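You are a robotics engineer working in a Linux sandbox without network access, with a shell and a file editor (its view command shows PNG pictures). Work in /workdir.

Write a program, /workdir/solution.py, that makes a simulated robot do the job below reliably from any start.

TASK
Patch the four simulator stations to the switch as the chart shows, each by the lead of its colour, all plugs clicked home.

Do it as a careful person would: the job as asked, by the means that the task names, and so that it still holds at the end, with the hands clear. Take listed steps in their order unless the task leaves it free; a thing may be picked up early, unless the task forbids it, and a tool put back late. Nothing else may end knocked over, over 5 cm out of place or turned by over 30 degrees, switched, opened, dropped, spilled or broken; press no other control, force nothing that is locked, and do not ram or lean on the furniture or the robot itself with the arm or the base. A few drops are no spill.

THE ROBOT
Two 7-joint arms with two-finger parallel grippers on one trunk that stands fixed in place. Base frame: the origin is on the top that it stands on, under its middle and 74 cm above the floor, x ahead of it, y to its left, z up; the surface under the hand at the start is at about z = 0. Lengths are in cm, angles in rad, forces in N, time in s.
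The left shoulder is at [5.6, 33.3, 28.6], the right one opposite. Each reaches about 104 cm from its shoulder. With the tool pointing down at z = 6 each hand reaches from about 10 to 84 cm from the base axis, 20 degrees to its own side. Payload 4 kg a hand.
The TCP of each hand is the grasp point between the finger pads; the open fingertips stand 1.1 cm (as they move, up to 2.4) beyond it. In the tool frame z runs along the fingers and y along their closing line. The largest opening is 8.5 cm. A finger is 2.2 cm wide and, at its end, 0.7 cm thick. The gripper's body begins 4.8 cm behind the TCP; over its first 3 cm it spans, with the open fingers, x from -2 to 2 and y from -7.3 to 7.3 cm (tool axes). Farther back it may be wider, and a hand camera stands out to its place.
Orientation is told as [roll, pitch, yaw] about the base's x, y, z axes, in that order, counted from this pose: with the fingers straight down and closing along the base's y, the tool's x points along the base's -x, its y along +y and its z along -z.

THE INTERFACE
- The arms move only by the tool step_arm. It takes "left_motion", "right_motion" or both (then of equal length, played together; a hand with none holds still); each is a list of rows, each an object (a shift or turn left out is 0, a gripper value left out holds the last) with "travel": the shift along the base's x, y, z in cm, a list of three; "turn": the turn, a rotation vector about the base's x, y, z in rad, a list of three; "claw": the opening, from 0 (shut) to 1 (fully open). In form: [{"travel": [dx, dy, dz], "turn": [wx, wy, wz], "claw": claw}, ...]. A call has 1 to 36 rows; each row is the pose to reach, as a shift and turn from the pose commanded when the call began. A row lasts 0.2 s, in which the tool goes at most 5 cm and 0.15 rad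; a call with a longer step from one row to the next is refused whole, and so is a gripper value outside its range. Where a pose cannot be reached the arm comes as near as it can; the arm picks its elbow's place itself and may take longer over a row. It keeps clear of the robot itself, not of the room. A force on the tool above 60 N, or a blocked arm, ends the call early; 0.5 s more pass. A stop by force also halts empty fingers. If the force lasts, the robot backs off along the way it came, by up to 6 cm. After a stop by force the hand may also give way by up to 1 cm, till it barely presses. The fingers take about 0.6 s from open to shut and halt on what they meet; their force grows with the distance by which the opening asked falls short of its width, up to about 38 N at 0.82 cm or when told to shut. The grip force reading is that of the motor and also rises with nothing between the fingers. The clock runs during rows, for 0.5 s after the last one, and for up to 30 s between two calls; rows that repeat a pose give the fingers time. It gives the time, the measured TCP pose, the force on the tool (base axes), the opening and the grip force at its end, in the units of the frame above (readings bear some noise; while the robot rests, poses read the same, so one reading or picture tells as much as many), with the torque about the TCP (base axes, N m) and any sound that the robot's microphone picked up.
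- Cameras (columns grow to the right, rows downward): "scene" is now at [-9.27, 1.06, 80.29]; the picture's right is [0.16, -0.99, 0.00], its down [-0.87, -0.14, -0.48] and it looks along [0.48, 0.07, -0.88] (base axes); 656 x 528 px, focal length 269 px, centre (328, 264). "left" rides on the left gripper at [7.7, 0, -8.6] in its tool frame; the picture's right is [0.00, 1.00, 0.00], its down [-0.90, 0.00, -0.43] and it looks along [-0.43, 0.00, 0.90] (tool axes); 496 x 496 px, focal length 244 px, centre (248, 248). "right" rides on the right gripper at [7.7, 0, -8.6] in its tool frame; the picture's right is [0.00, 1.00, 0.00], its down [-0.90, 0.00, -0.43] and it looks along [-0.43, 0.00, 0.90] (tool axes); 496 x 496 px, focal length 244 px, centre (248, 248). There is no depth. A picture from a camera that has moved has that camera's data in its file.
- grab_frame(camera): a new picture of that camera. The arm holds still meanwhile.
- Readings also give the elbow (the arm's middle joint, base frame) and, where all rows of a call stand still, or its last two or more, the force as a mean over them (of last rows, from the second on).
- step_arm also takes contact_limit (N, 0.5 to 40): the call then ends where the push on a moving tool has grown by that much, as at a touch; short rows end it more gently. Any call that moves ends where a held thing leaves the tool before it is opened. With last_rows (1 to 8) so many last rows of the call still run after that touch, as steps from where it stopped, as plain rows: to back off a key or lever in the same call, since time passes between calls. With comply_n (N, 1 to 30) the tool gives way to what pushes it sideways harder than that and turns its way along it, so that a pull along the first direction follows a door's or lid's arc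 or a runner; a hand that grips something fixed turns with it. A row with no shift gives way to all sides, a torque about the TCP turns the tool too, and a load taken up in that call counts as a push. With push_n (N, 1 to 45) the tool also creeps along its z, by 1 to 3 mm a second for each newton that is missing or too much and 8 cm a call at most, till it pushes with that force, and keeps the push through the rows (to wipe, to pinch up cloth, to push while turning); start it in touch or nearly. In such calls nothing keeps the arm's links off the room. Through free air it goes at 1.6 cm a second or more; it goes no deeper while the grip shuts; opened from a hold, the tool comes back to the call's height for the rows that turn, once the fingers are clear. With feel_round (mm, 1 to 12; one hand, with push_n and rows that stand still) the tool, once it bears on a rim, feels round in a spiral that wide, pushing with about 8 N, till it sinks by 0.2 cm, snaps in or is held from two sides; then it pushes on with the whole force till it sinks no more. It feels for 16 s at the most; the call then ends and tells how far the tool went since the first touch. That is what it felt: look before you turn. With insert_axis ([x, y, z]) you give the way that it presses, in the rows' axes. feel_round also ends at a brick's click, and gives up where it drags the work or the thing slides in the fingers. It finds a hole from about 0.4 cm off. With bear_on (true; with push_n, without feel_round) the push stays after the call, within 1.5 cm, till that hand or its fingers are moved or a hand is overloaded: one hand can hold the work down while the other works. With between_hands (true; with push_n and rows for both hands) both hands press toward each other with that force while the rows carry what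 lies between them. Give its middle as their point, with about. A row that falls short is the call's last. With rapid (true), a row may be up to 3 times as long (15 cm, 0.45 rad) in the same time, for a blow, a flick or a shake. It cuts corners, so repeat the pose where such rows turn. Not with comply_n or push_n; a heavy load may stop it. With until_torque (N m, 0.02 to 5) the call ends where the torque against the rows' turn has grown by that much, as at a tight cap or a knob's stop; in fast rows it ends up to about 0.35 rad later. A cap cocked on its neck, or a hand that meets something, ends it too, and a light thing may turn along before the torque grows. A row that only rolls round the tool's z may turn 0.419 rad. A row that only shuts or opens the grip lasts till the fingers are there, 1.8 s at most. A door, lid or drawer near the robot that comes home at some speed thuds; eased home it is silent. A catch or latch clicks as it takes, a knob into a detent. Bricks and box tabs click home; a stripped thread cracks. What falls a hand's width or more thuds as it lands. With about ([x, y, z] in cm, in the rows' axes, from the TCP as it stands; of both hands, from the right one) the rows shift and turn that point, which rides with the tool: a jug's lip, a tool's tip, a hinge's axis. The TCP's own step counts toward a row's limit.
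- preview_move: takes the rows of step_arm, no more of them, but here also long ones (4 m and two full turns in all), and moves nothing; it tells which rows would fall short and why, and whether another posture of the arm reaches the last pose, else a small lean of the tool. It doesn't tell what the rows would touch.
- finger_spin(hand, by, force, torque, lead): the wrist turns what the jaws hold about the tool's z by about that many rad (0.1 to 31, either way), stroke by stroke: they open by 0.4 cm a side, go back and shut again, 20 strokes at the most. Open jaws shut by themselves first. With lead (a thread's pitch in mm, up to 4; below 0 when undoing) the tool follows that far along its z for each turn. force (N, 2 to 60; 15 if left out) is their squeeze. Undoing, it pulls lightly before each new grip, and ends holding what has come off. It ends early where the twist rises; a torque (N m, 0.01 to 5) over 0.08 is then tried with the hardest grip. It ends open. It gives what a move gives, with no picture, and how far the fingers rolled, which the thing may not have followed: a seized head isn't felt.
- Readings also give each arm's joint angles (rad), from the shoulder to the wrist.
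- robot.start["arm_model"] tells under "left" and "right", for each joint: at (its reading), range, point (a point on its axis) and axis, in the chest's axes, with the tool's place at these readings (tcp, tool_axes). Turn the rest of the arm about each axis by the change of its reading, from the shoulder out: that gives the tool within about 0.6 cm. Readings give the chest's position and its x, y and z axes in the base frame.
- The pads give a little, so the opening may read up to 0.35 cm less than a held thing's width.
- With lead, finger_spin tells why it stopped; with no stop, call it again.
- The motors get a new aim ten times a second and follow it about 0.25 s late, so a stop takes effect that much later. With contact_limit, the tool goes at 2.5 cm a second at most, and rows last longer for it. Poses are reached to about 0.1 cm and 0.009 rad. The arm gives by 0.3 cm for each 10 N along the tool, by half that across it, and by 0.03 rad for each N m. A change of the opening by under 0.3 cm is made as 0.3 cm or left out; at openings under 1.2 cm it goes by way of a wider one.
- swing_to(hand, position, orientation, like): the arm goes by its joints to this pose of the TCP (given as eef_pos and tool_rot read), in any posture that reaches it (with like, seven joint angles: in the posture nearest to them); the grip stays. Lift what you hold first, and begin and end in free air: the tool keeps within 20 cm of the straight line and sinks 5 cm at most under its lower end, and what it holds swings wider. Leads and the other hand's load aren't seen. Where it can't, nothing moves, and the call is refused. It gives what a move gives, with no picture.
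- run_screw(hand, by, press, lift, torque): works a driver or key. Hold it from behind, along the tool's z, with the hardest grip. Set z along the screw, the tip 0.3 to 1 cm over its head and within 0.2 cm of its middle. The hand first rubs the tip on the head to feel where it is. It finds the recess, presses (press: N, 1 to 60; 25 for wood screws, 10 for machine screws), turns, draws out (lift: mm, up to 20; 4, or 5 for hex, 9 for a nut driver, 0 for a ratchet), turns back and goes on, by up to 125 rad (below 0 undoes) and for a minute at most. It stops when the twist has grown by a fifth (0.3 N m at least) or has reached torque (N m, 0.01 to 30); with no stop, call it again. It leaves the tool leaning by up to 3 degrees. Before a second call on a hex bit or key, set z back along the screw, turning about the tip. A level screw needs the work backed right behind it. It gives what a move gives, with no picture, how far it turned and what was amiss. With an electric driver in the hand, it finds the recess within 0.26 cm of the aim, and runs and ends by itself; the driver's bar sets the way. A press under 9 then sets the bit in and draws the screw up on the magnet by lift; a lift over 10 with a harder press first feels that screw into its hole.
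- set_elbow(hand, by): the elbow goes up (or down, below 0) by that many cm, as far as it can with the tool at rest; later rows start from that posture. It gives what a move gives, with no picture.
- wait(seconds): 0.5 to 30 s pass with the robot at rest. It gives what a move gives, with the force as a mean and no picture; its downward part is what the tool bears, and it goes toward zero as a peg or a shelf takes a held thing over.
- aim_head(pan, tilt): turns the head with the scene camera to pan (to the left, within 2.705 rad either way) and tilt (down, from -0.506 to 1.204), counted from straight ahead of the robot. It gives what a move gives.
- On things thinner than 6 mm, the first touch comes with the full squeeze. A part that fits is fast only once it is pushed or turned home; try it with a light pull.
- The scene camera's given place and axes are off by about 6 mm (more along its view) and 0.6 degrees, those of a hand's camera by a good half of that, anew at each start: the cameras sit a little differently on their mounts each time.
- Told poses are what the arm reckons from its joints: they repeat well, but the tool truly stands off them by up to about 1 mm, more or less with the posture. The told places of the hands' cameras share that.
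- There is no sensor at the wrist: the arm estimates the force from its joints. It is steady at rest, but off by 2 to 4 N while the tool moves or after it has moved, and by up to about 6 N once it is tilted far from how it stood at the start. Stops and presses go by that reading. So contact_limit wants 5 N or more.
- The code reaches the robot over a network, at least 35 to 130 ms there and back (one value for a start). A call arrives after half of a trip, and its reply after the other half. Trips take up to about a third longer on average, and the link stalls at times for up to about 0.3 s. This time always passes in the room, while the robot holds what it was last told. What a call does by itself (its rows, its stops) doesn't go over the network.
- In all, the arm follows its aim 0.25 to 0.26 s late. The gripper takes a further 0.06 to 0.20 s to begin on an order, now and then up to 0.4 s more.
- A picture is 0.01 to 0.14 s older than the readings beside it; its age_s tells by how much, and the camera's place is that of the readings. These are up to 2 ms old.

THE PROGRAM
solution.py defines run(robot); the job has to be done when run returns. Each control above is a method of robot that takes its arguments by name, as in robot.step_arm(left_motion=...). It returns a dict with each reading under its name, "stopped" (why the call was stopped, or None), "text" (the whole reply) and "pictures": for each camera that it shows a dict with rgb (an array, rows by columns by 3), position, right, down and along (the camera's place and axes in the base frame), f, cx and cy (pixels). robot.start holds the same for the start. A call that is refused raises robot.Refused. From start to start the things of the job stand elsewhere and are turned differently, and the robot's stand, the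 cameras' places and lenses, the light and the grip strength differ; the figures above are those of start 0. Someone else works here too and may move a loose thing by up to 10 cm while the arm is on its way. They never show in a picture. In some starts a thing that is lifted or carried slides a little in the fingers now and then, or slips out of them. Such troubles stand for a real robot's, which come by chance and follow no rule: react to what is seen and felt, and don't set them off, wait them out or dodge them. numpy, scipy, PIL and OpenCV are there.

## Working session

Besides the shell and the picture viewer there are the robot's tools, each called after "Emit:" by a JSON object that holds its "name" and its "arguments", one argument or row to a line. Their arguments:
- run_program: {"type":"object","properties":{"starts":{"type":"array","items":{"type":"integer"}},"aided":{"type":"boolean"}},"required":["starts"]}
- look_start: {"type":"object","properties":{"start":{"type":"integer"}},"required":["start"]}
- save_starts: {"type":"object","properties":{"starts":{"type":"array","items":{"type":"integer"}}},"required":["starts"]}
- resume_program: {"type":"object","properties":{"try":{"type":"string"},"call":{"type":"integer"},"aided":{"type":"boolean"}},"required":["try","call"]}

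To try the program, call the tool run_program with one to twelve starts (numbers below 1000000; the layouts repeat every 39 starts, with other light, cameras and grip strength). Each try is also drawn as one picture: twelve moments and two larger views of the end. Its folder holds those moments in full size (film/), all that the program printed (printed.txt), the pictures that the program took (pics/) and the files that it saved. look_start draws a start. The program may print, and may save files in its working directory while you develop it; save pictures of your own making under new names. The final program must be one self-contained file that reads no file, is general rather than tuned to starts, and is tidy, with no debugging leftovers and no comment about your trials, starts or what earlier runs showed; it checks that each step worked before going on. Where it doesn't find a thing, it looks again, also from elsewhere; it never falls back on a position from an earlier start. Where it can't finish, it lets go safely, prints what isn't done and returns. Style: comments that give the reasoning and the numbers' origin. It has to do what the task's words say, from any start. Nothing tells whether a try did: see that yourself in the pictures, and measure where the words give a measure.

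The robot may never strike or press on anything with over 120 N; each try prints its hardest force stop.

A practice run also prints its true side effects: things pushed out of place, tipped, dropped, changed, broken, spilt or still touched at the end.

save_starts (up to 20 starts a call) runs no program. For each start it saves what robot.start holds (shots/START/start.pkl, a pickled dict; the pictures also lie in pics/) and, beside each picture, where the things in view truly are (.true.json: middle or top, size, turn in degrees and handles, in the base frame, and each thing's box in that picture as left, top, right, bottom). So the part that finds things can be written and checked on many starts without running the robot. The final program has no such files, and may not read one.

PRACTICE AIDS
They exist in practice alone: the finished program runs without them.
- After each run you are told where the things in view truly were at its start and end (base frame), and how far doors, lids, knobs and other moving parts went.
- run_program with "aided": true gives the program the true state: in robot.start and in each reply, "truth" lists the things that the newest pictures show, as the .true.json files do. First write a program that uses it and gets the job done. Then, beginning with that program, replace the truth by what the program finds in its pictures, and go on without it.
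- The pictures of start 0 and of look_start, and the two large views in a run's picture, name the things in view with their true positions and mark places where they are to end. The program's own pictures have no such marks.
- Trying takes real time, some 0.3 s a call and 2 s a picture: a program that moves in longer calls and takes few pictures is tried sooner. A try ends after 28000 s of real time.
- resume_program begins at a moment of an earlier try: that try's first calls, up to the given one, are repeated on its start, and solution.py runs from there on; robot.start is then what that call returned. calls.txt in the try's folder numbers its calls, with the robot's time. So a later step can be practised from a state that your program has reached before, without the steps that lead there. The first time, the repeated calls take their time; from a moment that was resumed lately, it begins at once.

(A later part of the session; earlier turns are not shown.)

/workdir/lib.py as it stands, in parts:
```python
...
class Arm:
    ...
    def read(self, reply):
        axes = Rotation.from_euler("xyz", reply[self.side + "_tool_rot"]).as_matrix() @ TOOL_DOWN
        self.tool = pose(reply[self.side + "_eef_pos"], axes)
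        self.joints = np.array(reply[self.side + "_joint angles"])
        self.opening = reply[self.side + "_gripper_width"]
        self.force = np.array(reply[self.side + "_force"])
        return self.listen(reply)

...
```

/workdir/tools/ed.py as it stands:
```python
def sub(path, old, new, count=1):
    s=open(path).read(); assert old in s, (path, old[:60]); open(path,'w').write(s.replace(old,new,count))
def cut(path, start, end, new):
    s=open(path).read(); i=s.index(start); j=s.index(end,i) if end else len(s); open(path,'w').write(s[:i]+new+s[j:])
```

```bash
cd /workdir && ls && wc -l src/*.py && cat tools/ed.py && cat tools/build.sh
```

```text
__pycache__
lib.py
old
pics
rough.pkl
runs
shots
solution.py
src
start0
tools
v
   121 src/a_head.py
   229 src/b_plan.py
   235 src/c_route.py
   226 src/d_arm.py
   105 src/e_rail.py
   107 src/f_chart.py
   212 src/g_plug.py
   189 src/h_bench.py
   543 src/i_job.py
  1967 total
def sub(path, old, new, count=1):
    s=open(path).read(); assert old in s, (path, old[:60]); open(path,'w').write(s.replace(old,new,count))
def cut(path, start, end, new):
    s=open(path).read(); i=s.index(start); j=s.index(end,i) if end else len(s); open(path,'w').write(s[:i]+new+s[j:])
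#!/bin/bash
# build.sh [extra dev file appended]
cd /workdir; cat src/[a-z]_*.py > lib.py; cp lib.py solution.py
if [ -n "$1" ]; then cat "$1" >> solution.py; fi
python -m py_compile solution.py
```

```bash
cd /workdir && cat tools/e36.py
```

```text
from ed import *
# ---- cords
s=open('src/g_plug.py').read(); s=s[:s.index('def cord_points')]+'''def cord_line(views, colour, plug, is_open):
    """Points 1 cm apart along a plug's cord, as far as the views show it.

    Many lines grow from the plug at once; those that keep nearest to the colour and bend least go on.
    """
    maps = []
    for view in views:
        own = view.colours[colour] > COLOURED
        covered = (np.max(list(view.colours.values()), 0) > COLOURED) & ~own
        distances = ndimage.distance_transform_edt(~own) - ndimage.distance_transform_edt(own)
        maps.append((view, np.float32(distances), np.uint8(view.unhidden & ~covered)))
    rng = np.random.default_rng(0)
    lines = placed(plug, [(x - BOOT_HALF[0] - RELIEF_LENGTH, 0, 0) for x in (1, 0)])[None]
    costs, gaps = np.zeros(1), np.zeros(1)
    while lines.shape[1] < CORD_LENGTH - 2 and gaps[0] < 5:
        parents = rng.integers(len(lines), size=2500)
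        last = lines[parents, -1] - lines[parents, -2]
        steps = unit(last + 0.3 * rng.normal(size=last.shape))
        points = np.maximum(lines[parents, -1] + steps, [-np.inf, -np.inf, CORD_RADIUS])
        misses = np.full((len(views), len(points)), 0.3)        # in cm; so much where a view can't tell
        for miss, (view, distances, known) in zip(misses, maps):
            sees = (view.sample(points[None], known)[0] > 0) & is_open(points, view.camera[:3, 3])
            off = view.sample(points[None], distances)[0] / view.scale_at(points.mean(0)) + CORD_RADIUS
            miss[sees] = np.clip(off[sees], 0, 0.7)
        totals = costs[parents] + misses.mean(0) + 0.15 * ((steps - last) ** 2).sum(1)
        order = np.argsort(totals)
        best = order[np.sort(np.unique(np.round(points[order] / 0.3), axis=0, return_index=True)[1])[:80]]
        shown = (misses < 0.28).sum(0) > 1 + 2 * (misses > 0.6).sum(0)
        lines = np.concatenate([lines[parents[best]], points[best, None]], 1)
        costs, gaps = totals[best], np.where(shown, 0, gaps[parents] + 1)[best]
    return lines[0, 1:lines.shape[1] - int(gaps[0])]
'''
open('src/g_plug.py','w').write(s)
sub('g_plug','''        if (fit.misfit < 0.3 and sum(''','''        touching = fit.misfit < 0.42 and fit.unfilled < 0.13 and place[2] < 1.5     # twins spill over each other's outlines
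        if ((fit.misfit < 0.3 or touching) and sum(''')
sub('a_head','''CORD_RADIUS = 0.18
TETHER = 37.0                               # a 44 cm cord, less the bends at its ends
''','''CORD_RADIUS, CORD_LENGTH = 0.18, 44
TETHER = CORD_LENGTH - 7                    # less the bends at its ends
''')
# ---- routes
cut('c_route','def carry(a, b, way):','def grip_frames','''def carry(a, b, way):
    """Tool poses from a to b.

    The way is three numbers: about how far the hand swivels; how much its tilting comes
    before (above 0) or after its swivelling, which steers round a straight wrist; and how
    high it is hoisted at the start, to come down again on the second half.
    """
    (heading, tilt), (_, end_tilt) = _heading_and_tilt(a), _heading_and_tilt(b)
    swivel, haste, hoist = swivel_between(a, b, way[..., 0])[..., None], way[..., 1:2], way[..., 2:] * Z
    return [pose(a[..., :3, 3] + share * (b[..., :3, 3] - a[..., :3, 3]) + height * hoist,
                 turn((heading + (share - early) * swivel) * Z) @ turn(tilt + (share + early) * (end_tilt - tilt)) @ TOOL_DOWN)
            for share, height in ((0.0, 1.0), (0.2, 1.0), (0.4, 0.9), (0.6, 0.5), (0.8, 0.15), (1.0, 0.0))
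            for early in [haste * share * (1 - share)]]


''')
sub('c_route','def carried(self, room, waypoints):','def carried(self, room, waypoints, hoist=0.0):')
sub('c_route','product(swivels, (0.0, 0.7, -0.7))','product(swivels, (0.0, 0.7, -0.7), {hoist, 0.6 * hoist, 0.0})')
sub('c_route','np.abs(ways) @ [0.8, 0.5])','np.abs(ways - hoist * Z) @ [0.8, 0.5, 0.35])')
sub('c_route','''    def __init__(self, room, joints):
        self.room, self.joints = room, joints
''','''    def __init__(self, room, joints, misses, anchor):
        self.room, self.joints, self.misses, self.anchor = room, joints, misses, anchor

    def hoist(self, frame):
        """The cord from a station near the rail's end often falls round that end, where it would catch.

        It comes free if its other plug is first lifted till the cord is nearly straight.
        """
        if self.anchor is None or PORT_OFFSETS[self.anchor] - RAIL_RIGHT > CORD_LENGTH / 3:
            return 0.0
        far = np.linalg.norm((frame[:3, 3] - port_points(self.room.rail)[self.anchor])[:2])
        return np.sqrt(max((TETHER - 10) ** 2 - far ** 2, 0))

    def awkwardness(self, port, seat):
        """A hand that leans over filled ports, or back among the arches, tends to hook a cord; then it does so again."""
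        back, left = seat[:3, 2] @ self.room.rail[:3, :2]
        cords = sum(back > 0.5 or left * (PORT_OFFSETS[other] - PORT_OFFSETS[port]) > 1 for other in self.room.filled)
        return cords and AWKWARD_COST + 0.7 * cords + 6.0 * sum(np.allclose(seat, miss, atol=0.9) for miss in self.misses)
''')
cut('b_plan','    def is_awkward','    def wrist_fits','')
sub('c_route','''        options = [(AWKWARD_COST * awkward + 2.0''','''        options = [(awkward + 2.0''')
sub('c_route','[self.room.is_awkward(port, seat)]','[self.awkwardness(port, seat)]')
sub('c_route','hopeful.carried(self.room, waypoints)','hopeful.carried(self.room, waypoints, self.hoist(frame))')
sub('c_route','(number not in other or other[number].awkward))','(number not in other or other[number].awkward > 0))')
sub('c_route','defaults=(None, None, False)','defaults=(None, None, 0.0)')
sub('c_route','# and whether the hand leans awkwardly there.','# and how awkwardly the hand leans there.')
s=open('src/c_route.py').read(); s=s[:s.index('    def pull(')]+'''    def pull(self, hold, lean, goals):
        """(posture, way): down over a cord, with it to the bench before the boxes, and on to one of the goals; or None."""
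        frame, chains = self.lift(hold, lean) or (None, None)
        out = min(self.room.rail[0, 3] - 9 - hold[0, 3], 0) * X
        for goal in goals if chains else ():
            grasp = grasp_pose(frame, lean)
            low = [off_bench(shifted(grasp, shift * [1, 1, 0] - grasp[2, 3] * Z)) for shift in (out, goal - hold[:3, 3])]
            way = [raised(grasp, frame), grasp, shifted(grasp, out), *low]
            done = chains.follow(self.room, way)
            if len(done):
                return done.first[done.cost.argmin()], way
        return None
'''
open('src/c_route.py','w').write(s)
# ---- job
sub('i_job','''        self.pulled_at = [] ''','''        self.misses = []            # the seats into which a plug would not go
        self.pulled_at = [] ''')
sub('i_job','''    def planner(self, arm):
        return RoutePlanner(self.room(arm, PARKED), arm.joints)
''','''    def anchor(self, colour):
        """The port that holds the lead's first plug; or None."""
        return next((port for port in self.patches[colour] if port in self.filled), None)

    def planner(self, arm, colour):
        return RoutePlanner(self.room(arm, PARKED), arm.joints, self.misses, self.anchor(colour))
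''')
s=open('src/i_job.py').read().replace('self.planner(arm)','self.planner(arm, colour)'); open('src/i_job.py','w').write(s)
sub('i_job','+ 8.0 * lies_between','+ 40.0 * lies_between')
sub('i_job','''        its side, and then the hand has to lean along the row to plug it in: so the last port
        should not lie between filled ones.''','''        its side, and then the hand has to lean along the row to plug it in: so, above all, the
        last port should not lie between filled ones.''')
cut('i_job','    def free_spots','    def way_to_spot','''    def open_bench(self):
        """Places before the boxes, clear of the robot's own foot."""
        places = placed(self.rail, list(product(np.arange(-8, -30, -3.5), np.arange(RAIL_RIGHT - 2, RAIL_LEFT + 1, 3.5), [0])))
        return places[places[:, 0] > 12]

    def free_spots(self, colour, plug, plugs, views):
        """Places and directions to lay a plug down in, the best first.

        A bent cord flings a released plug round, so it should trail straight behind it.
        """
        angles = np.arange(16) * np.pi / 8
        spots = plug_pose(self.open_bench()[:, None] + BOOT_HALF[2] * Z,
                          np.c_[np.cos(angles), np.sin(angles), 0 * angles], Z).reshape(-1, 4, 4)
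        outline = np.array([(x, y, -0.4) for x in np.arange(-3, 3.1, 0.75) for y in np.arange(-2.25, 2.3, 0.75)])
        points = outline @ np.swapaxes(spots[:, :3, :3], 1, 2) + spots[:, None, :3, 3]
        taken, seen = other_leads_at(views, colour, points)
        pull = (spots[:, :3, 3] - (plug[:3, 3] - 10 * plug[:3, 0]))[:, :2]
        bend = np.arccos(np.clip((unit(pull) * spots[:, :2, 0]).sum(1), -1, 1))
        shift = np.linalg.norm(spots[:, :2, 3] - plug[:2, 3], axis=1)
        costs = (6.0 * taken.any(1) + 2.0 * (~seen).mean(1) + 5 * bend + 0.15 * shift
                 + 0.5 * np.maximum(10 - np.linalg.norm(pull, axis=1), 0))
        usable = (gap_to_boxes(self.rail, points).min(1) > 2.5) & (shift > 4)       # off the rail's base plate
        for twin, back in product(plugs, (0, 3, 6)):
            usable &= (twin is plug) | (np.linalg.norm(spots[:, :3, 3] - back * spots[:, :3, 0] - twin[:3, 3], axis=1) > 4.5)
        if self.anchor(colour) is not None:
            anchor = port_points(self.rail)[self.anchor(colour)]
            usable &= np.linalg.norm(spots[:, :3, 3] - 4 * spots[:, :3, 0] - anchor, axis=1) < TETHER - 7
        return spots[usable][np.argsort(costs[usable])]

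''')
sub('g_plug','''def cord_line(''','''def other_leads_at(views, colour, points):
    """For a grid of points on the bench: does a lead of another colour lie there, and does any view tell?

    A cord on the bench shows at the same place in all views; one in the air doesn't.
    """
    bare, seen = False, False
    for view in views:
        others = np.max([image for name, image in view.colours.items() if name != colour], 0) > COLOURED
        sees = view.sample(points, view.unhidden) > 0
        bare |= sees & (view.sample(points, cv2.dilate(np.uint8(others), np.ones((7, 7)))) == 0)
        seen |= sees
    return seen & ~bare, seen


def cord_line(''')
cut('i_job','''        if arm.feels_something([shifted(grasp, 1.5 * Z), grasp], 10):''','''        arm.set_opening(0.0)
        if arm.opening < 0.9:
            raise Setback(f"the fingers missed the {colour} boot")''','''        if arm.feels_something([shifted(grasp, 1.5 * Z), grasp], 10) and arm.tool[2, 3] > grasp[2, 3] + 0.55:
            raise Setback(f"the fingers met something over the {colour} plug")
        too_high = (arm.tool - frame @ grip_pose(route.lean))[2, 3]
        if too_high > 0.15:             # as the fingers close in, they come off the bench and the knuckles off a box
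            arm.set_opening(1.8)
            arm.feels_something([shifted(arm.tool, -min(too_high, 0.35) * Z)], 10)
''')
sub('i_job','''            if onward and onward.awkward <= route.awkward and''','''            if onward and onward.awkward <= route.awkward + 1 and''')
sub('i_job','''        arm, route = self.arm, self.onward_route(colour, frame, route)
''','''        arm, route = self.arm, self.onward_route(colour, frame, route)
        self.misses.append(route.goal)
''')
sub('i_job','''        del self.felt[colour]
''','''        del self.felt[colour], self.misses[-1]
''')
cut('i_job','    def cord_holds','    # ---- the whole job','''    def cord_holds(self, colour, line, views):
        """(cm from the loose end, frame like a plug's) to take hold of a cord by; first those near that end and clear of cords."""
        anchors = {name: self.anchor(name) for name in self.patches if name != colour}
        others = [cord_line(views, name, seat_poses(self.arm.rail, port, True)[0], self.is_open)
                  for name, port in anchors.items() if port is not None]
        holds = []
        for i in range(2, len(line) - 2):
            middle, along = line[i - 1:i + 2].mean(0), unit(line[i + 2] - line[i - 2])
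            if abs(along[2]) < 0.7:
                top, near = unit(Z - along[2] * along), np.vstack([*others, line[:max(i - 4, 0)], line[i + 5:], 99 * Z])
                crowded = np.linalg.norm(near[:, None] - middle - np.arange(5)[:, None] * Z, axis=2).min() < 2.2
                tried = sum(np.linalg.norm(middle - place) < 3 for place in self.pulled_at)
                # Deep between the pads, or by the fingertips where the cord lies on a box.
                holds += [(i + 15 * (crowded + tried) - 2 * depth, i, plug_pose(middle - depth * top, nose, top))
                          for nose in (along, -along) for depth in (1.8, -0.2)[:1 + (middle[2] > BOX_TOP)]]
        return [hold[1:] for hold in sorted(holds, key=lambda hold: hold[0])]

    def pull_goals(self, colour, line, rest, hold, views):
        """Places to draw a cord to, the best first: so far off its line that its end comes out 10 cm before the ports."""
        goals, place = self.open_bench(), hold[:3, 3] * [1, 1, 0]
        usable = goals[:, 0] < self.rail[0, 3] - 10
        if self.anchor(colour) is not None:
            usable &= np.linalg.norm(goals - port_points(self.rail)[self.anchor(colour)], axis=1) < TETHER
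        goals = goals[usable]
        needed = 5 + 0.3 * rest + 0.7 * max(line[0, 0] - self.rail[0, 3] + 10, 0)
        away = np.linalg.norm(goals[:, None, :2] - line[:, :2], axis=2).min(1)
        taken = other_leads_at(views, colour, place + (goals - place)[:, None] * np.linspace(0.1, 1.1, 40)[:, None])[0]
        return goals[np.argsort(np.abs(away - needed) + 0.4 * np.linalg.norm(goals - place, axis=1) + 5 * taken.any(1))][:5]

    def pull_cord(self, colour, plugs):
        """Draw the lead's loose end into the open: its cord runs through the fingers as they slide over the bench."""
        anchor, self.attempts = self.anchor(colour), []
        if not plugs and anchor is None:
            raise Setback(f"the {colour} lead was not found")
        start = plugs[0] if plugs else seat_poses(self.arm.rail, anchor, True)[0]
        middle = (start[:3, 3] + self.last_seen[colour]) / 2 + 2 * Z
        views = [view for aside in (-7, 7) for view in self.views_round(middle + aside * Y)]
        views += self.look_across(self.arm, middle - 2 * X, X)
        line = cord_line(views, colour, start, self.is_open)[::1 if plugs else -1]
        pulls = ((arm, hold, self.planner(arm, colour).pull(hold, lean, goals))
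                 for rest, hold in self.cord_holds(colour, line, views)
                 for goals in [self.pull_goals(colour, line, rest, hold, views)]
                 for arm, lean in product(self.able_arms(), CARRYING_LEANS[:3]))
        arm, hold, pull = next((option for option in pulls if option[2]), (None, None, None))
        if pull is None:
            raise Setback(f"neither arm can take the {colour} plug or its cord")
        self.arm, (posture, (above, grasp, *way)) = arm, pull
        self.pulled_at.append(hold[:3, 3])
        self.park(self.other(arm))
        self.travel(arm, posture, above)
        arm.feels_something([grasp], 10)
        arm.set_opening(0.0)
        if arm.opening < CORD_RADIUS:
            raise Setback(f"the fingers missed the {colour} cord")
        arm.set_opening(1.0)            # too narrow for a boot
        arm.feels_something(way, TUG_FORCE)
        self.last_seen[colour] = (arm.tool[:3, 3] + line[0]) / 2 * [1, 1, 0]
        self.let_go()

''')
sub('i_job','self.pull_cord(colour)','self.pull_cord(colour, plugs)')
sub('i_job','range(100):','range(60):')
sub('i_job','steps[name] // 20','steps[name] // 16')
```

```bash
cd /workdir && cp old/src_035/* src/ && python - <<'E'
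s=open('tools/e36.py').read()
s=s.replace("from ed import *\n","import ed\ndef sub(n,*a): ed.sub('src/%s.py'%n,*a)\ndef cut(n,*a): ed.cut('src/%s.py'%n,*a)\n",1)
open('tools/e36.py','w').write(s)
E
PYTHONPATH=tools python tools/e36.py && tools/build.sh && echo OK; cat src/a_head.py src/b_plan.py
```

```text
OK
"""Patch the simulator stations to the switch as the chart shows.

The plugs lie flat and the ports face up.  A plug is therefore held with the
hand leaning back over its cord, so that a quarter turn stands it upright with
the hand leaning toward the robot, clear of the chart.  Where the plug lies so
that no arm can lean that way, it is first lifted from above, laid on a free
spot and gripped anew there.  Lengths are in cm, angles in rad, forces in N.
"""
from collections import Counter, namedtuple
from functools import cached_property
from itertools import combinations, islice, permutations, product

import cv2
import numpy as np
from scipy import ndimage
from scipy.optimize import least_squares
from scipy.spatial.transform import Rotation

X, Y, Z = np.eye(3)
TOOL_DOWN = np.diag([-1.0, 1.0, -1.0])      # tool axes at roll = pitch = yaw = 0

# The plug, measured in close pictures.  Its frame sits in the middle of the
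# coloured boot: x toward the nose, y across the fingers, z out of the top face.
BOOT_HALF = np.array([1.2, 0.70, 0.65])
NOSE_LENGTH = 1.3
RELIEF_LENGTH = 1.1                         # the cone between boot and cord
CORD_RADIUS, CORD_LENGTH = 0.18, 44
TETHER = CORD_LENGTH - 7                    # less the bends at its ends
ARCH_REACH, ARCH_HEIGHT = 10.0, 22.0        # a patched lead's arch sags this far before the ports, and stands this high

# The boxes on the rail, triangulated with the hand cameras.  The rail's frame lies
# on the bench under the switch's last port: x toward the chart, y along the row.
BOX_TOP = 6.24
BOX_FRONT, BOX_BACK = 2.3, 4.9              # from the row of ports
SWITCH_PITCH, STATION_PITCH, SWITCH_TO_STATION = 3.4, 5.6, 7.2
SWITCH_PORTS, STATIONS = 5, 4
PORT_OFFSETS = np.r_[SWITCH_PITCH * np.arange(SWITCH_PORTS)[::-1],
                     -SWITCH_TO_STATION - STATION_PITCH * np.arange(STATIONS)]
RAIL_LEFT, RAIL_RIGHT = PORT_OFFSETS[0] + 2.0, PORT_OFFSETS[-1] - 2.7
CHART_SLOPE, CHART_HEIGHT = 0.586, 26.5     # the chart leans back by 30 degrees
WALL_BEHIND = 28.0                          # the wall begins behind the chart's rear foot

# The finger, from the robot's description.
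FINGER_REACH, FINGER_HALF_WIDTH, FULL_OPENING = 2.4, 1.1, 8.5
GRIP_OPENING = 2.4                          # 5 mm of play on each side of the boot
TIP_GAP = 0.33                              # the fingers pass over a cord without pressing it


class Setback(Exception):
    """A step did not work out; the caller lets go, looks again and retries."""


class Touch(Setback):
    """A guarded move has met something."""


def unit(v):
    return v / np.linalg.norm(v, axis=-1, keepdims=True)


def turn(vector):
    return Rotation.from_rotvec(vector).as_matrix()


def turn_between(a, b):
    """Rotation vector (base axes) that takes the axes of a into those of b."""
    return Rotation.from_matrix(b[..., :3, :3] @ np.swapaxes(a[..., :3, :3], -1, -2)).as_rotvec()


def pose(position, axes):
    """4 x 4 pose(s) from position(s) and 3 x 3 axes."""
    position, axes = np.asarray(position, float), np.asarray(axes, float)
    out = np.zeros(np.broadcast_shapes(position.shape[:-1], axes.shape[:-2]) + (4, 4))
    out[..., :3, :3], out[..., :3, 3], out[..., 3, 3] = axes, position, 1.0
    return out


def shifted(poses, by):
    return pose(poses[..., :3, 3] + by, poses[..., :3, :3])


def placed(frame, points):
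    """Points given in a frame, in the base's axes."""
    return np.asarray(points, float) @ frame[:3, :3].T + frame[:3, 3]


def nudged(frame, change):
    """A pose shifted and turned in its own axes by six numbers."""
    return frame @ pose(change[:3], turn(change[3:]))


def blend(a, b, share):
    """The pose a given share of the way from a to b, straight and turning evenly."""
    position = a[..., :3, 3] + share * (b[..., :3, 3] - a[..., :3, 3])
    return pose(position, turn(share * turn_between(a, b)) @ a[..., :3, :3])


def steps_between(a, b, shift, angle):
    far = np.linalg.norm(b[..., :3, 3] - a[..., :3, 3], axis=-1).max()
    wide = np.linalg.norm(turn_between(a, b), axis=-1).max()
    return max(1, int(np.ceil(max(far / shift, wide / angle))))


def plug_pose(position, nose, top):
    nose, top = np.broadcast_arrays(np.asarray(nose, float), np.asarray(top, float))
    return pose(position, np.stack([nose, np.cross(top, nose), top], -1))


def grip_pose(lean):
    """The tool's pose in the plug's frame; lean is the angle between fingers and plug.

    The fingers' low corner stays TIP_GAP above the face the plug lies on.  Their
    front corner stays 0.35 behind the boot's front, which ends on the box, unless
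    that would take them off the boot: such a steep grip only serves for carrying.
    The camera is on the nose's side; a lean below 0 has it on the cord's side.
    """
    sine, cosine = abs(np.sin(lean)), np.cos(lean)
    along, camera_side = np.array([cosine, 0.0, -sine]), np.sign(lean) * np.array([sine, 0.0, cosine])
    tip = np.array([max(BOOT_HALF[0] - 0.35 - FINGER_HALF_WIDTH * sine, 0.0), 0.0,
                    TIP_GAP - BOOT_HALF[2] + FINGER_HALF_WIDTH * abs(cosine)])
    return pose(tip - FINGER_REACH * along, np.c_[camera_side, np.cross(along, camera_side), along])

# ---------------------------------------------------------------- arms and room

def _mirrored(balls):
    return [(x, side * y, z, r) for x, y, z, r in balls for side in (1, -1)]


# Balls (x, y, z, radius; tool frame) that cover the hand at GRIP_OPENING,
# measured in side views.  The first FINGER_BALLS may come close to things.
HAND_BALLS = np.array(
    _mirrored([(0.7, 1.6, 1.95, 0.45), (-0.7, 1.6, 1.95, 0.45), (0, 1.55, 0.4, 0.95)])
    + _mirrored([(0, 3.3, -2.7, 0.9), (0, 4.3, -4.7, 0.9), (0, 5.3, -6.8, 1.2), (0, 1.8, -4.5, 2.1),
                 (6.3, 2.6, -15.6, 2.2)])
    + [(0, 0, -8, 3.2), (0, 0, -12, 4.1), (0, 0, -17, 4.0), (0, 0, -22, 4.0), (0, 0, -26.5, 4.5),
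       (8.2, 0, -10, 2.0), (-3.8, 0, -10, 2.0)])
FINGER_BALLS = 6
LINK_RADII = np.array([5.2, 4.6, 4.6, 4.8, 6.5, 5.2, 5.2, 5.2])    # wrist to upper arm
BALL_RADII = np.r_[HAND_BALLS[:, 3], LINK_RADII]
HAND_AND_WRIST = len(HAND_BALLS) + 1
# Fingers may touch; the hand's pose is known well, the links' only to 0.6 cm.
BALL_MARGINS = np.r_[[-0.25] * FINGER_BALLS, [0.2] * (len(HAND_BALLS) - FINGER_BALLS), [1.0] * len(LINK_RADII)]
COARSE_BALLS = np.r_[4, 5, 10, 11, 14:len(BALL_RADII)]
JOINT_MARGIN = 0.1              # nearer to a joint's end the arm leaves its predicted way


class Linkage:
    """Kinematics of one arm, for many postures at once."""

    def __init__(self, model, chest):
        self.rest = np.array(model["at"])
        self.low, self.high = np.array(model["range"]).T
        self.points = np.array(model["point"]) + chest
        self.axes = unit(np.array(model["axis"]))
        self.tool = pose(np.array(model["tcp"]) + chest,
                         Rotation.from_matrix(np.array(model["tool_axes"]).T).as_matrix())
        self.skews = np.cross(np.eye(3), self.axes[:, None])
        self.seeds = np.random.default_rng(0).uniform([-2.2, 0.1, -2, 0.6, -3, -2, -3], [2.2, 1.5, 2, 2.4, 3, 2, 3], (70, 7))
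        self.column = np.array([[*self.points[0, :2], z, r] for z, r in
                                ((3, 5.0), (9, 5.0), (15, 5.0), (21, 5.2), (self.points[1, 2], 6.8))])

    def forward(self, q):
        """Tool poses, joint points and joint axes."""
        axes, shift = np.tile(np.eye(3), (len(q), 1, 1)), np.zeros((len(q), 3))
        points, directions = [], []
        for i, skew in enumerate(self.skews):
            point = axes @ self.points[i] + shift
            points.append(point)
            directions.append(axes @ self.axes[i])
            angle = (q[:, i] - self.rest[i])[:, None, None]
            axes = axes @ (np.eye(3) + np.sin(angle) * skew + (1 - np.cos(angle)) * (skew @ skew))
            shift = point - axes @ self.points[i]
        return pose(shift, axes) @ self.tool, np.stack(points, 1), np.stack(directions, 1)

    def step(self, q, goal, damping=1e-5):
        """The least joint motion toward the goal, which is how the arm follows rows."""
        tool, points, axes = self.forward(q)
        error = np.c_[(goal[..., :3, 3] - tool[:, :3, 3]) / 50, turn_between(tool, goal)]
        jac = np.concatenate([np.cross(axes, tool[:, None, :3, 3] - points) / 50, axes], 2)
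        gram = np.swapaxes(jac, 1, 2) @ jac + damping * np.eye(6)
        return (jac @ np.linalg.solve(gram, error[..., None]))[..., 0], np.linalg.norm(error, axis=1)

    def solve(self, goals, seeds):
        """Postures for the goals, searched from the seeds, and which of them were found."""
        q = seeds.copy()
        for _ in range(30):
            change, error = self.step(q, goals, 2e-3)
            q += change / np.maximum(1, np.abs(change).max(1, keepdims=True) / 0.5)
            q[:, ::2] = (q[:, ::2] + np.pi) % (2 * np.pi) - np.pi
            q[:, 1::2] = np.clip(q[:, 1::2], self.low[1::2], self.high[1::2])
        return q, (error < 2e-3) & (q[:, 1] > -0.3)     # the mirrored shoulder adds only long swings

    def joint_slack(self, q):
        return np.minimum(q - self.low, self.high - q).min(1) - JOINT_MARGIN

    def balls(self, q):
        """Middles of the balls that cover the moving part of the arm (see BALL_RADII)."""
        tool, points, _ = self.forward(q)
        hand = HAND_BALLS[:, :3] @ np.swapaxes(tool[:, :3, :3], 1, 2) + tool[:, None, :3, 3]
        shoulder, elbow, wrist = points[:, 1], points[:, 3], points[:, 5]
        links = [wrist + s * (elbow - wrist) for s in (0, 0.25, 0.5, 0.75, 1)]
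        links += [elbow + s * (shoulder - elbow) for s in (0.2, 0.4, 0.6)]
        return np.concatenate([hand, np.stack(links, 1)], 1)


def gap_to_balls(points, balls):
    squares = ((points ** 2).sum(-1)[..., None] - 2 * points @ balls[:, :3].T
               + (balls[:, :3] ** 2).sum(-1))
    return (np.sqrt(np.maximum(squares, 0)) - balls[:, 3]).min(-1)


def _gap_to_box(points, low, high):
    excess = np.maximum(np.array(low) - points, points - np.array(high))
    return np.linalg.norm(np.maximum(excess, 0), axis=-1) + np.minimum(excess.max(-1), 0)


def gap_to_boxes(rail, points):
    local = (points - rail[:3, 3]) @ rail[:3, :3]
    return _gap_to_box(local, (-BOX_FRONT, RAIL_RIGHT, -9), (BOX_BACK, RAIL_LEFT, BOX_TOP))


class Room:
    """What an arm has to keep clear of: bench, boxes, chart, wall, mast and the other arm."""

    # Foot, bracket and pole of the head's mast, from hand camera pictures.
    MAST = np.array([(0, 0, 2, 5.2), (2.8, 0, 8, 3.2)]
                    + [(-1.5 - 0.15 * h, 0, 10 + h, 3.2) for h in range(0, 70, 5)])

    def __init__(self, rail, chart, filled_ports, linkage, other_linkage, other_joints):
        self.rail, self.chart, self.linkage, self.filled = rail, chart, linkage, list(filled_ports)
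        other = np.c_[other_linkage.balls(other_joints[None])[0], BALL_RADII + 1.0][COARSE_BALLS]
        self.robot = np.vstack([self.MAST, other_linkage.column, other])
        self.plugs = np.array([(0, PORT_OFFSETS[i], BOX_TOP + h, r) for i in filled_ports
                               for h, r in ((0.8, 0.7), (1.7, 0.7), (2.8, 0.45))])

    def gaps(self, points, aloft=False):
        """Distance to the nearest thing; aloft, loose and plugged cords count as well."""
        local = (points - self.rail[:3, 3]) @ self.rail[:3, :3]
        y, z = local[..., 1], local[..., 2]
        chart = np.maximum((points - self.chart[:3, 3]) @ self.chart[:3, 2], z - CHART_HEIGHT - 1.5)
        # Other people's things, up to 13 cm tall, begin a hand's length beside the rail.
        clutter = np.maximum((z + y - RAIL_RIGHT + 13) * 0.7, z - 13)
        wall = self.rail[0, 3] + WALL_BEHIND - points[..., 0]
        gaps = [z - 6 * aloft, chart - 2 * aloft, wall, clutter, gap_to_boxes(self.rail, points) - 3 * aloft,
                gap_to_balls(points, self.robot) - 1.5 * aloft]
        if len(self.plugs):
            gaps.append(gap_to_balls(local, self.plugs))
            if aloft:
                gaps.append(_gap_to_box(local, (-8, RAIL_RIGHT, 0), (20, RAIL_LEFT, ARCH_HEIGHT)))
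        return np.min(gaps, 0)

    def hand_fits(self, tools):
        points = HAND_BALLS[:, :3] @ np.swapaxes(tools[..., :3, :3], -1, -2) + tools[..., None, :3, 3]
        return (self.gaps(points) > (BALL_RADII + BALL_MARGINS)[:len(HAND_BALLS)]).all(-1)

    def wrist_fits(self, points):
        return self.gaps(points) > LINK_RADII[0] + 1

    def slack(self, q, aloft=False):
        """Spare room of postures in cm, below 0 if too tight; 0.1 rad of a joint counts as 1 cm."""
        points = self.linkage.balls(q)
        gaps = self.gaps(points, aloft) - BALL_RADII - BALL_MARGINS
        own = gap_to_balls(points[:, :HAND_AND_WRIST], self.linkage.column) - BALL_RADII[:HAND_AND_WRIST] - 1
        # The hand works close to things by design: where it fits, its room doesn't rank postures.
        hand = gaps[:, :len(HAND_BALLS)].min(1)
        in_front = points[:, :HAND_AND_WRIST, 0].min(1) + 15            # what is behind the robot hasn't been seen
        return np.min([np.where(hand < 0, hand, np.inf), gaps[:, len(HAND_BALLS):].min(1), own.min(1), in_front,
                       10 * self.linkage.joint_slack(q)], 0)

    def trace(self, q, waypoints, least=np.inf, grace=0.0):
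        """Follow straight ways through the waypoints; gives the end postures and the least slack (plus grace)."""
        q = q.copy()
        least = least + np.zeros(len(q))
        last = self.linkage.forward(q)[0]
        for waypoint in waypoints:
            waypoint = np.broadcast_to(waypoint, last.shape)
            alive = np.flatnonzero(least > 0)
            count = steps_between(last[alive], waypoint[alive], 3.5, 0.2) if len(alive) else 0
            for k in range(1, count + 1):
                goal = blend(last[alive], waypoint[alive], k / count)
                change, _ = self.linkage.step(q[alive], goal)
                touch_up, _ = self.linkage.step(q[alive] + change, goal)
                q[alive] += change + touch_up
                # A joint that has to race means a way too near to a singular posture.
                calm = 10 * (0.6 - np.abs(change).max(1) - 3 * np.abs(touch_up).max(1))
                least[alive] = np.min([least[alive], self.slack(q[alive]) + grace, calm], 0)
                alive = alive[least[alive] > 0]
                if not len(alive):
                    break
            last = waypoint
        return q, least

    def postures(self, goal, near):
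        """The distinct postures that reach a pose with room to spare."""
        q, found = self.linkage.solve(goal, np.vstack([near, self.linkage.seeds]))
        kept = []
        for posture in q[found & (self.slack(q) > 0)]:
            if all(np.abs(posture - other).max() > 0.25 for other in kept):
                kept.append(posture)
        return np.array(kept).reshape(-1, 7)

    def swing_is_clear(self, a, b):
        """For pairs of postures: is the straight way of the joints free, or no tighter than its ends?"""
        a, b = np.broadcast_arrays(np.atleast_2d(a), np.atleast_2d(b))
        count = int(np.abs(b - a).max() / 0.1) + 2
        way = (a[:, None] + np.linspace(0, 1, count)[:, None] * (b - a)[:, None]).reshape(-1, 7)
        clear = True
        for aloft in (False, True):
            slack = self.slack(way, aloft).reshape(len(a), count)
            clear &= (slack >= np.minimum(slack[:, [0, -1]].min(1, keepdims=True), 0) - 0.05).all(1)
        return clear

    def swings(self, a, b, variant=0):
        """Postures to swing through from a to b, or None; each variant above 0 gives another detour."""
        if not variant and self.swing_is_clear(a, b)[0]:
            return [b]
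        rng = np.random.default_rng(variant)
        vias = a + rng.uniform(0, 1, (900, 7)) * (b - a) + rng.normal(size=(900, 7)) * rng.uniform(0.1, 1, (900, 1))
        vias = vias[self.slack(vias, aloft=True) > 0.5 + variant]
        tips = self.linkage.forward(np.vstack([a, b, vias]))[0][:, :3, 3]
        detours = np.linalg.norm(tips[2:, None] - tips[:2], axis=2).sum(1)
        vias = vias[np.argsort(swing_length(a, vias) + swing_length(vias, b) + 0.03 * detours)]
        firsts, lasts = [], []
        for batch in _batches(vias):
            first, last = self.swing_is_clear(a, batch), self.swing_is_clear(batch, b)
            if (first & last).any():
                return [batch[first & last][0], b]
            firsts += list(batch[first])
            lasts += list(batch[last])
        pairs = sorted(product(firsts[:40], lasts[:40]), key=lambda pair: swing_length(*pair))
        for batch in _batches(np.array(pairs[:400])):
            clear = self.swing_is_clear(batch[:, 0], batch[:, 1])
            if clear.any():
                return [*batch[clear][0], b]
        return None


def _batches(items, size=25):
    return (items[i:i + size] for i in range(0, len(items), size))


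def swing_length(a, b):
    """The slowest joint sets a swing's time; the shoulder's joints count more, as they sweep more room."""
    change = np.abs(b - a)
    return change.max(-1) + 0.3 * change[..., :4].sum(-1)
```

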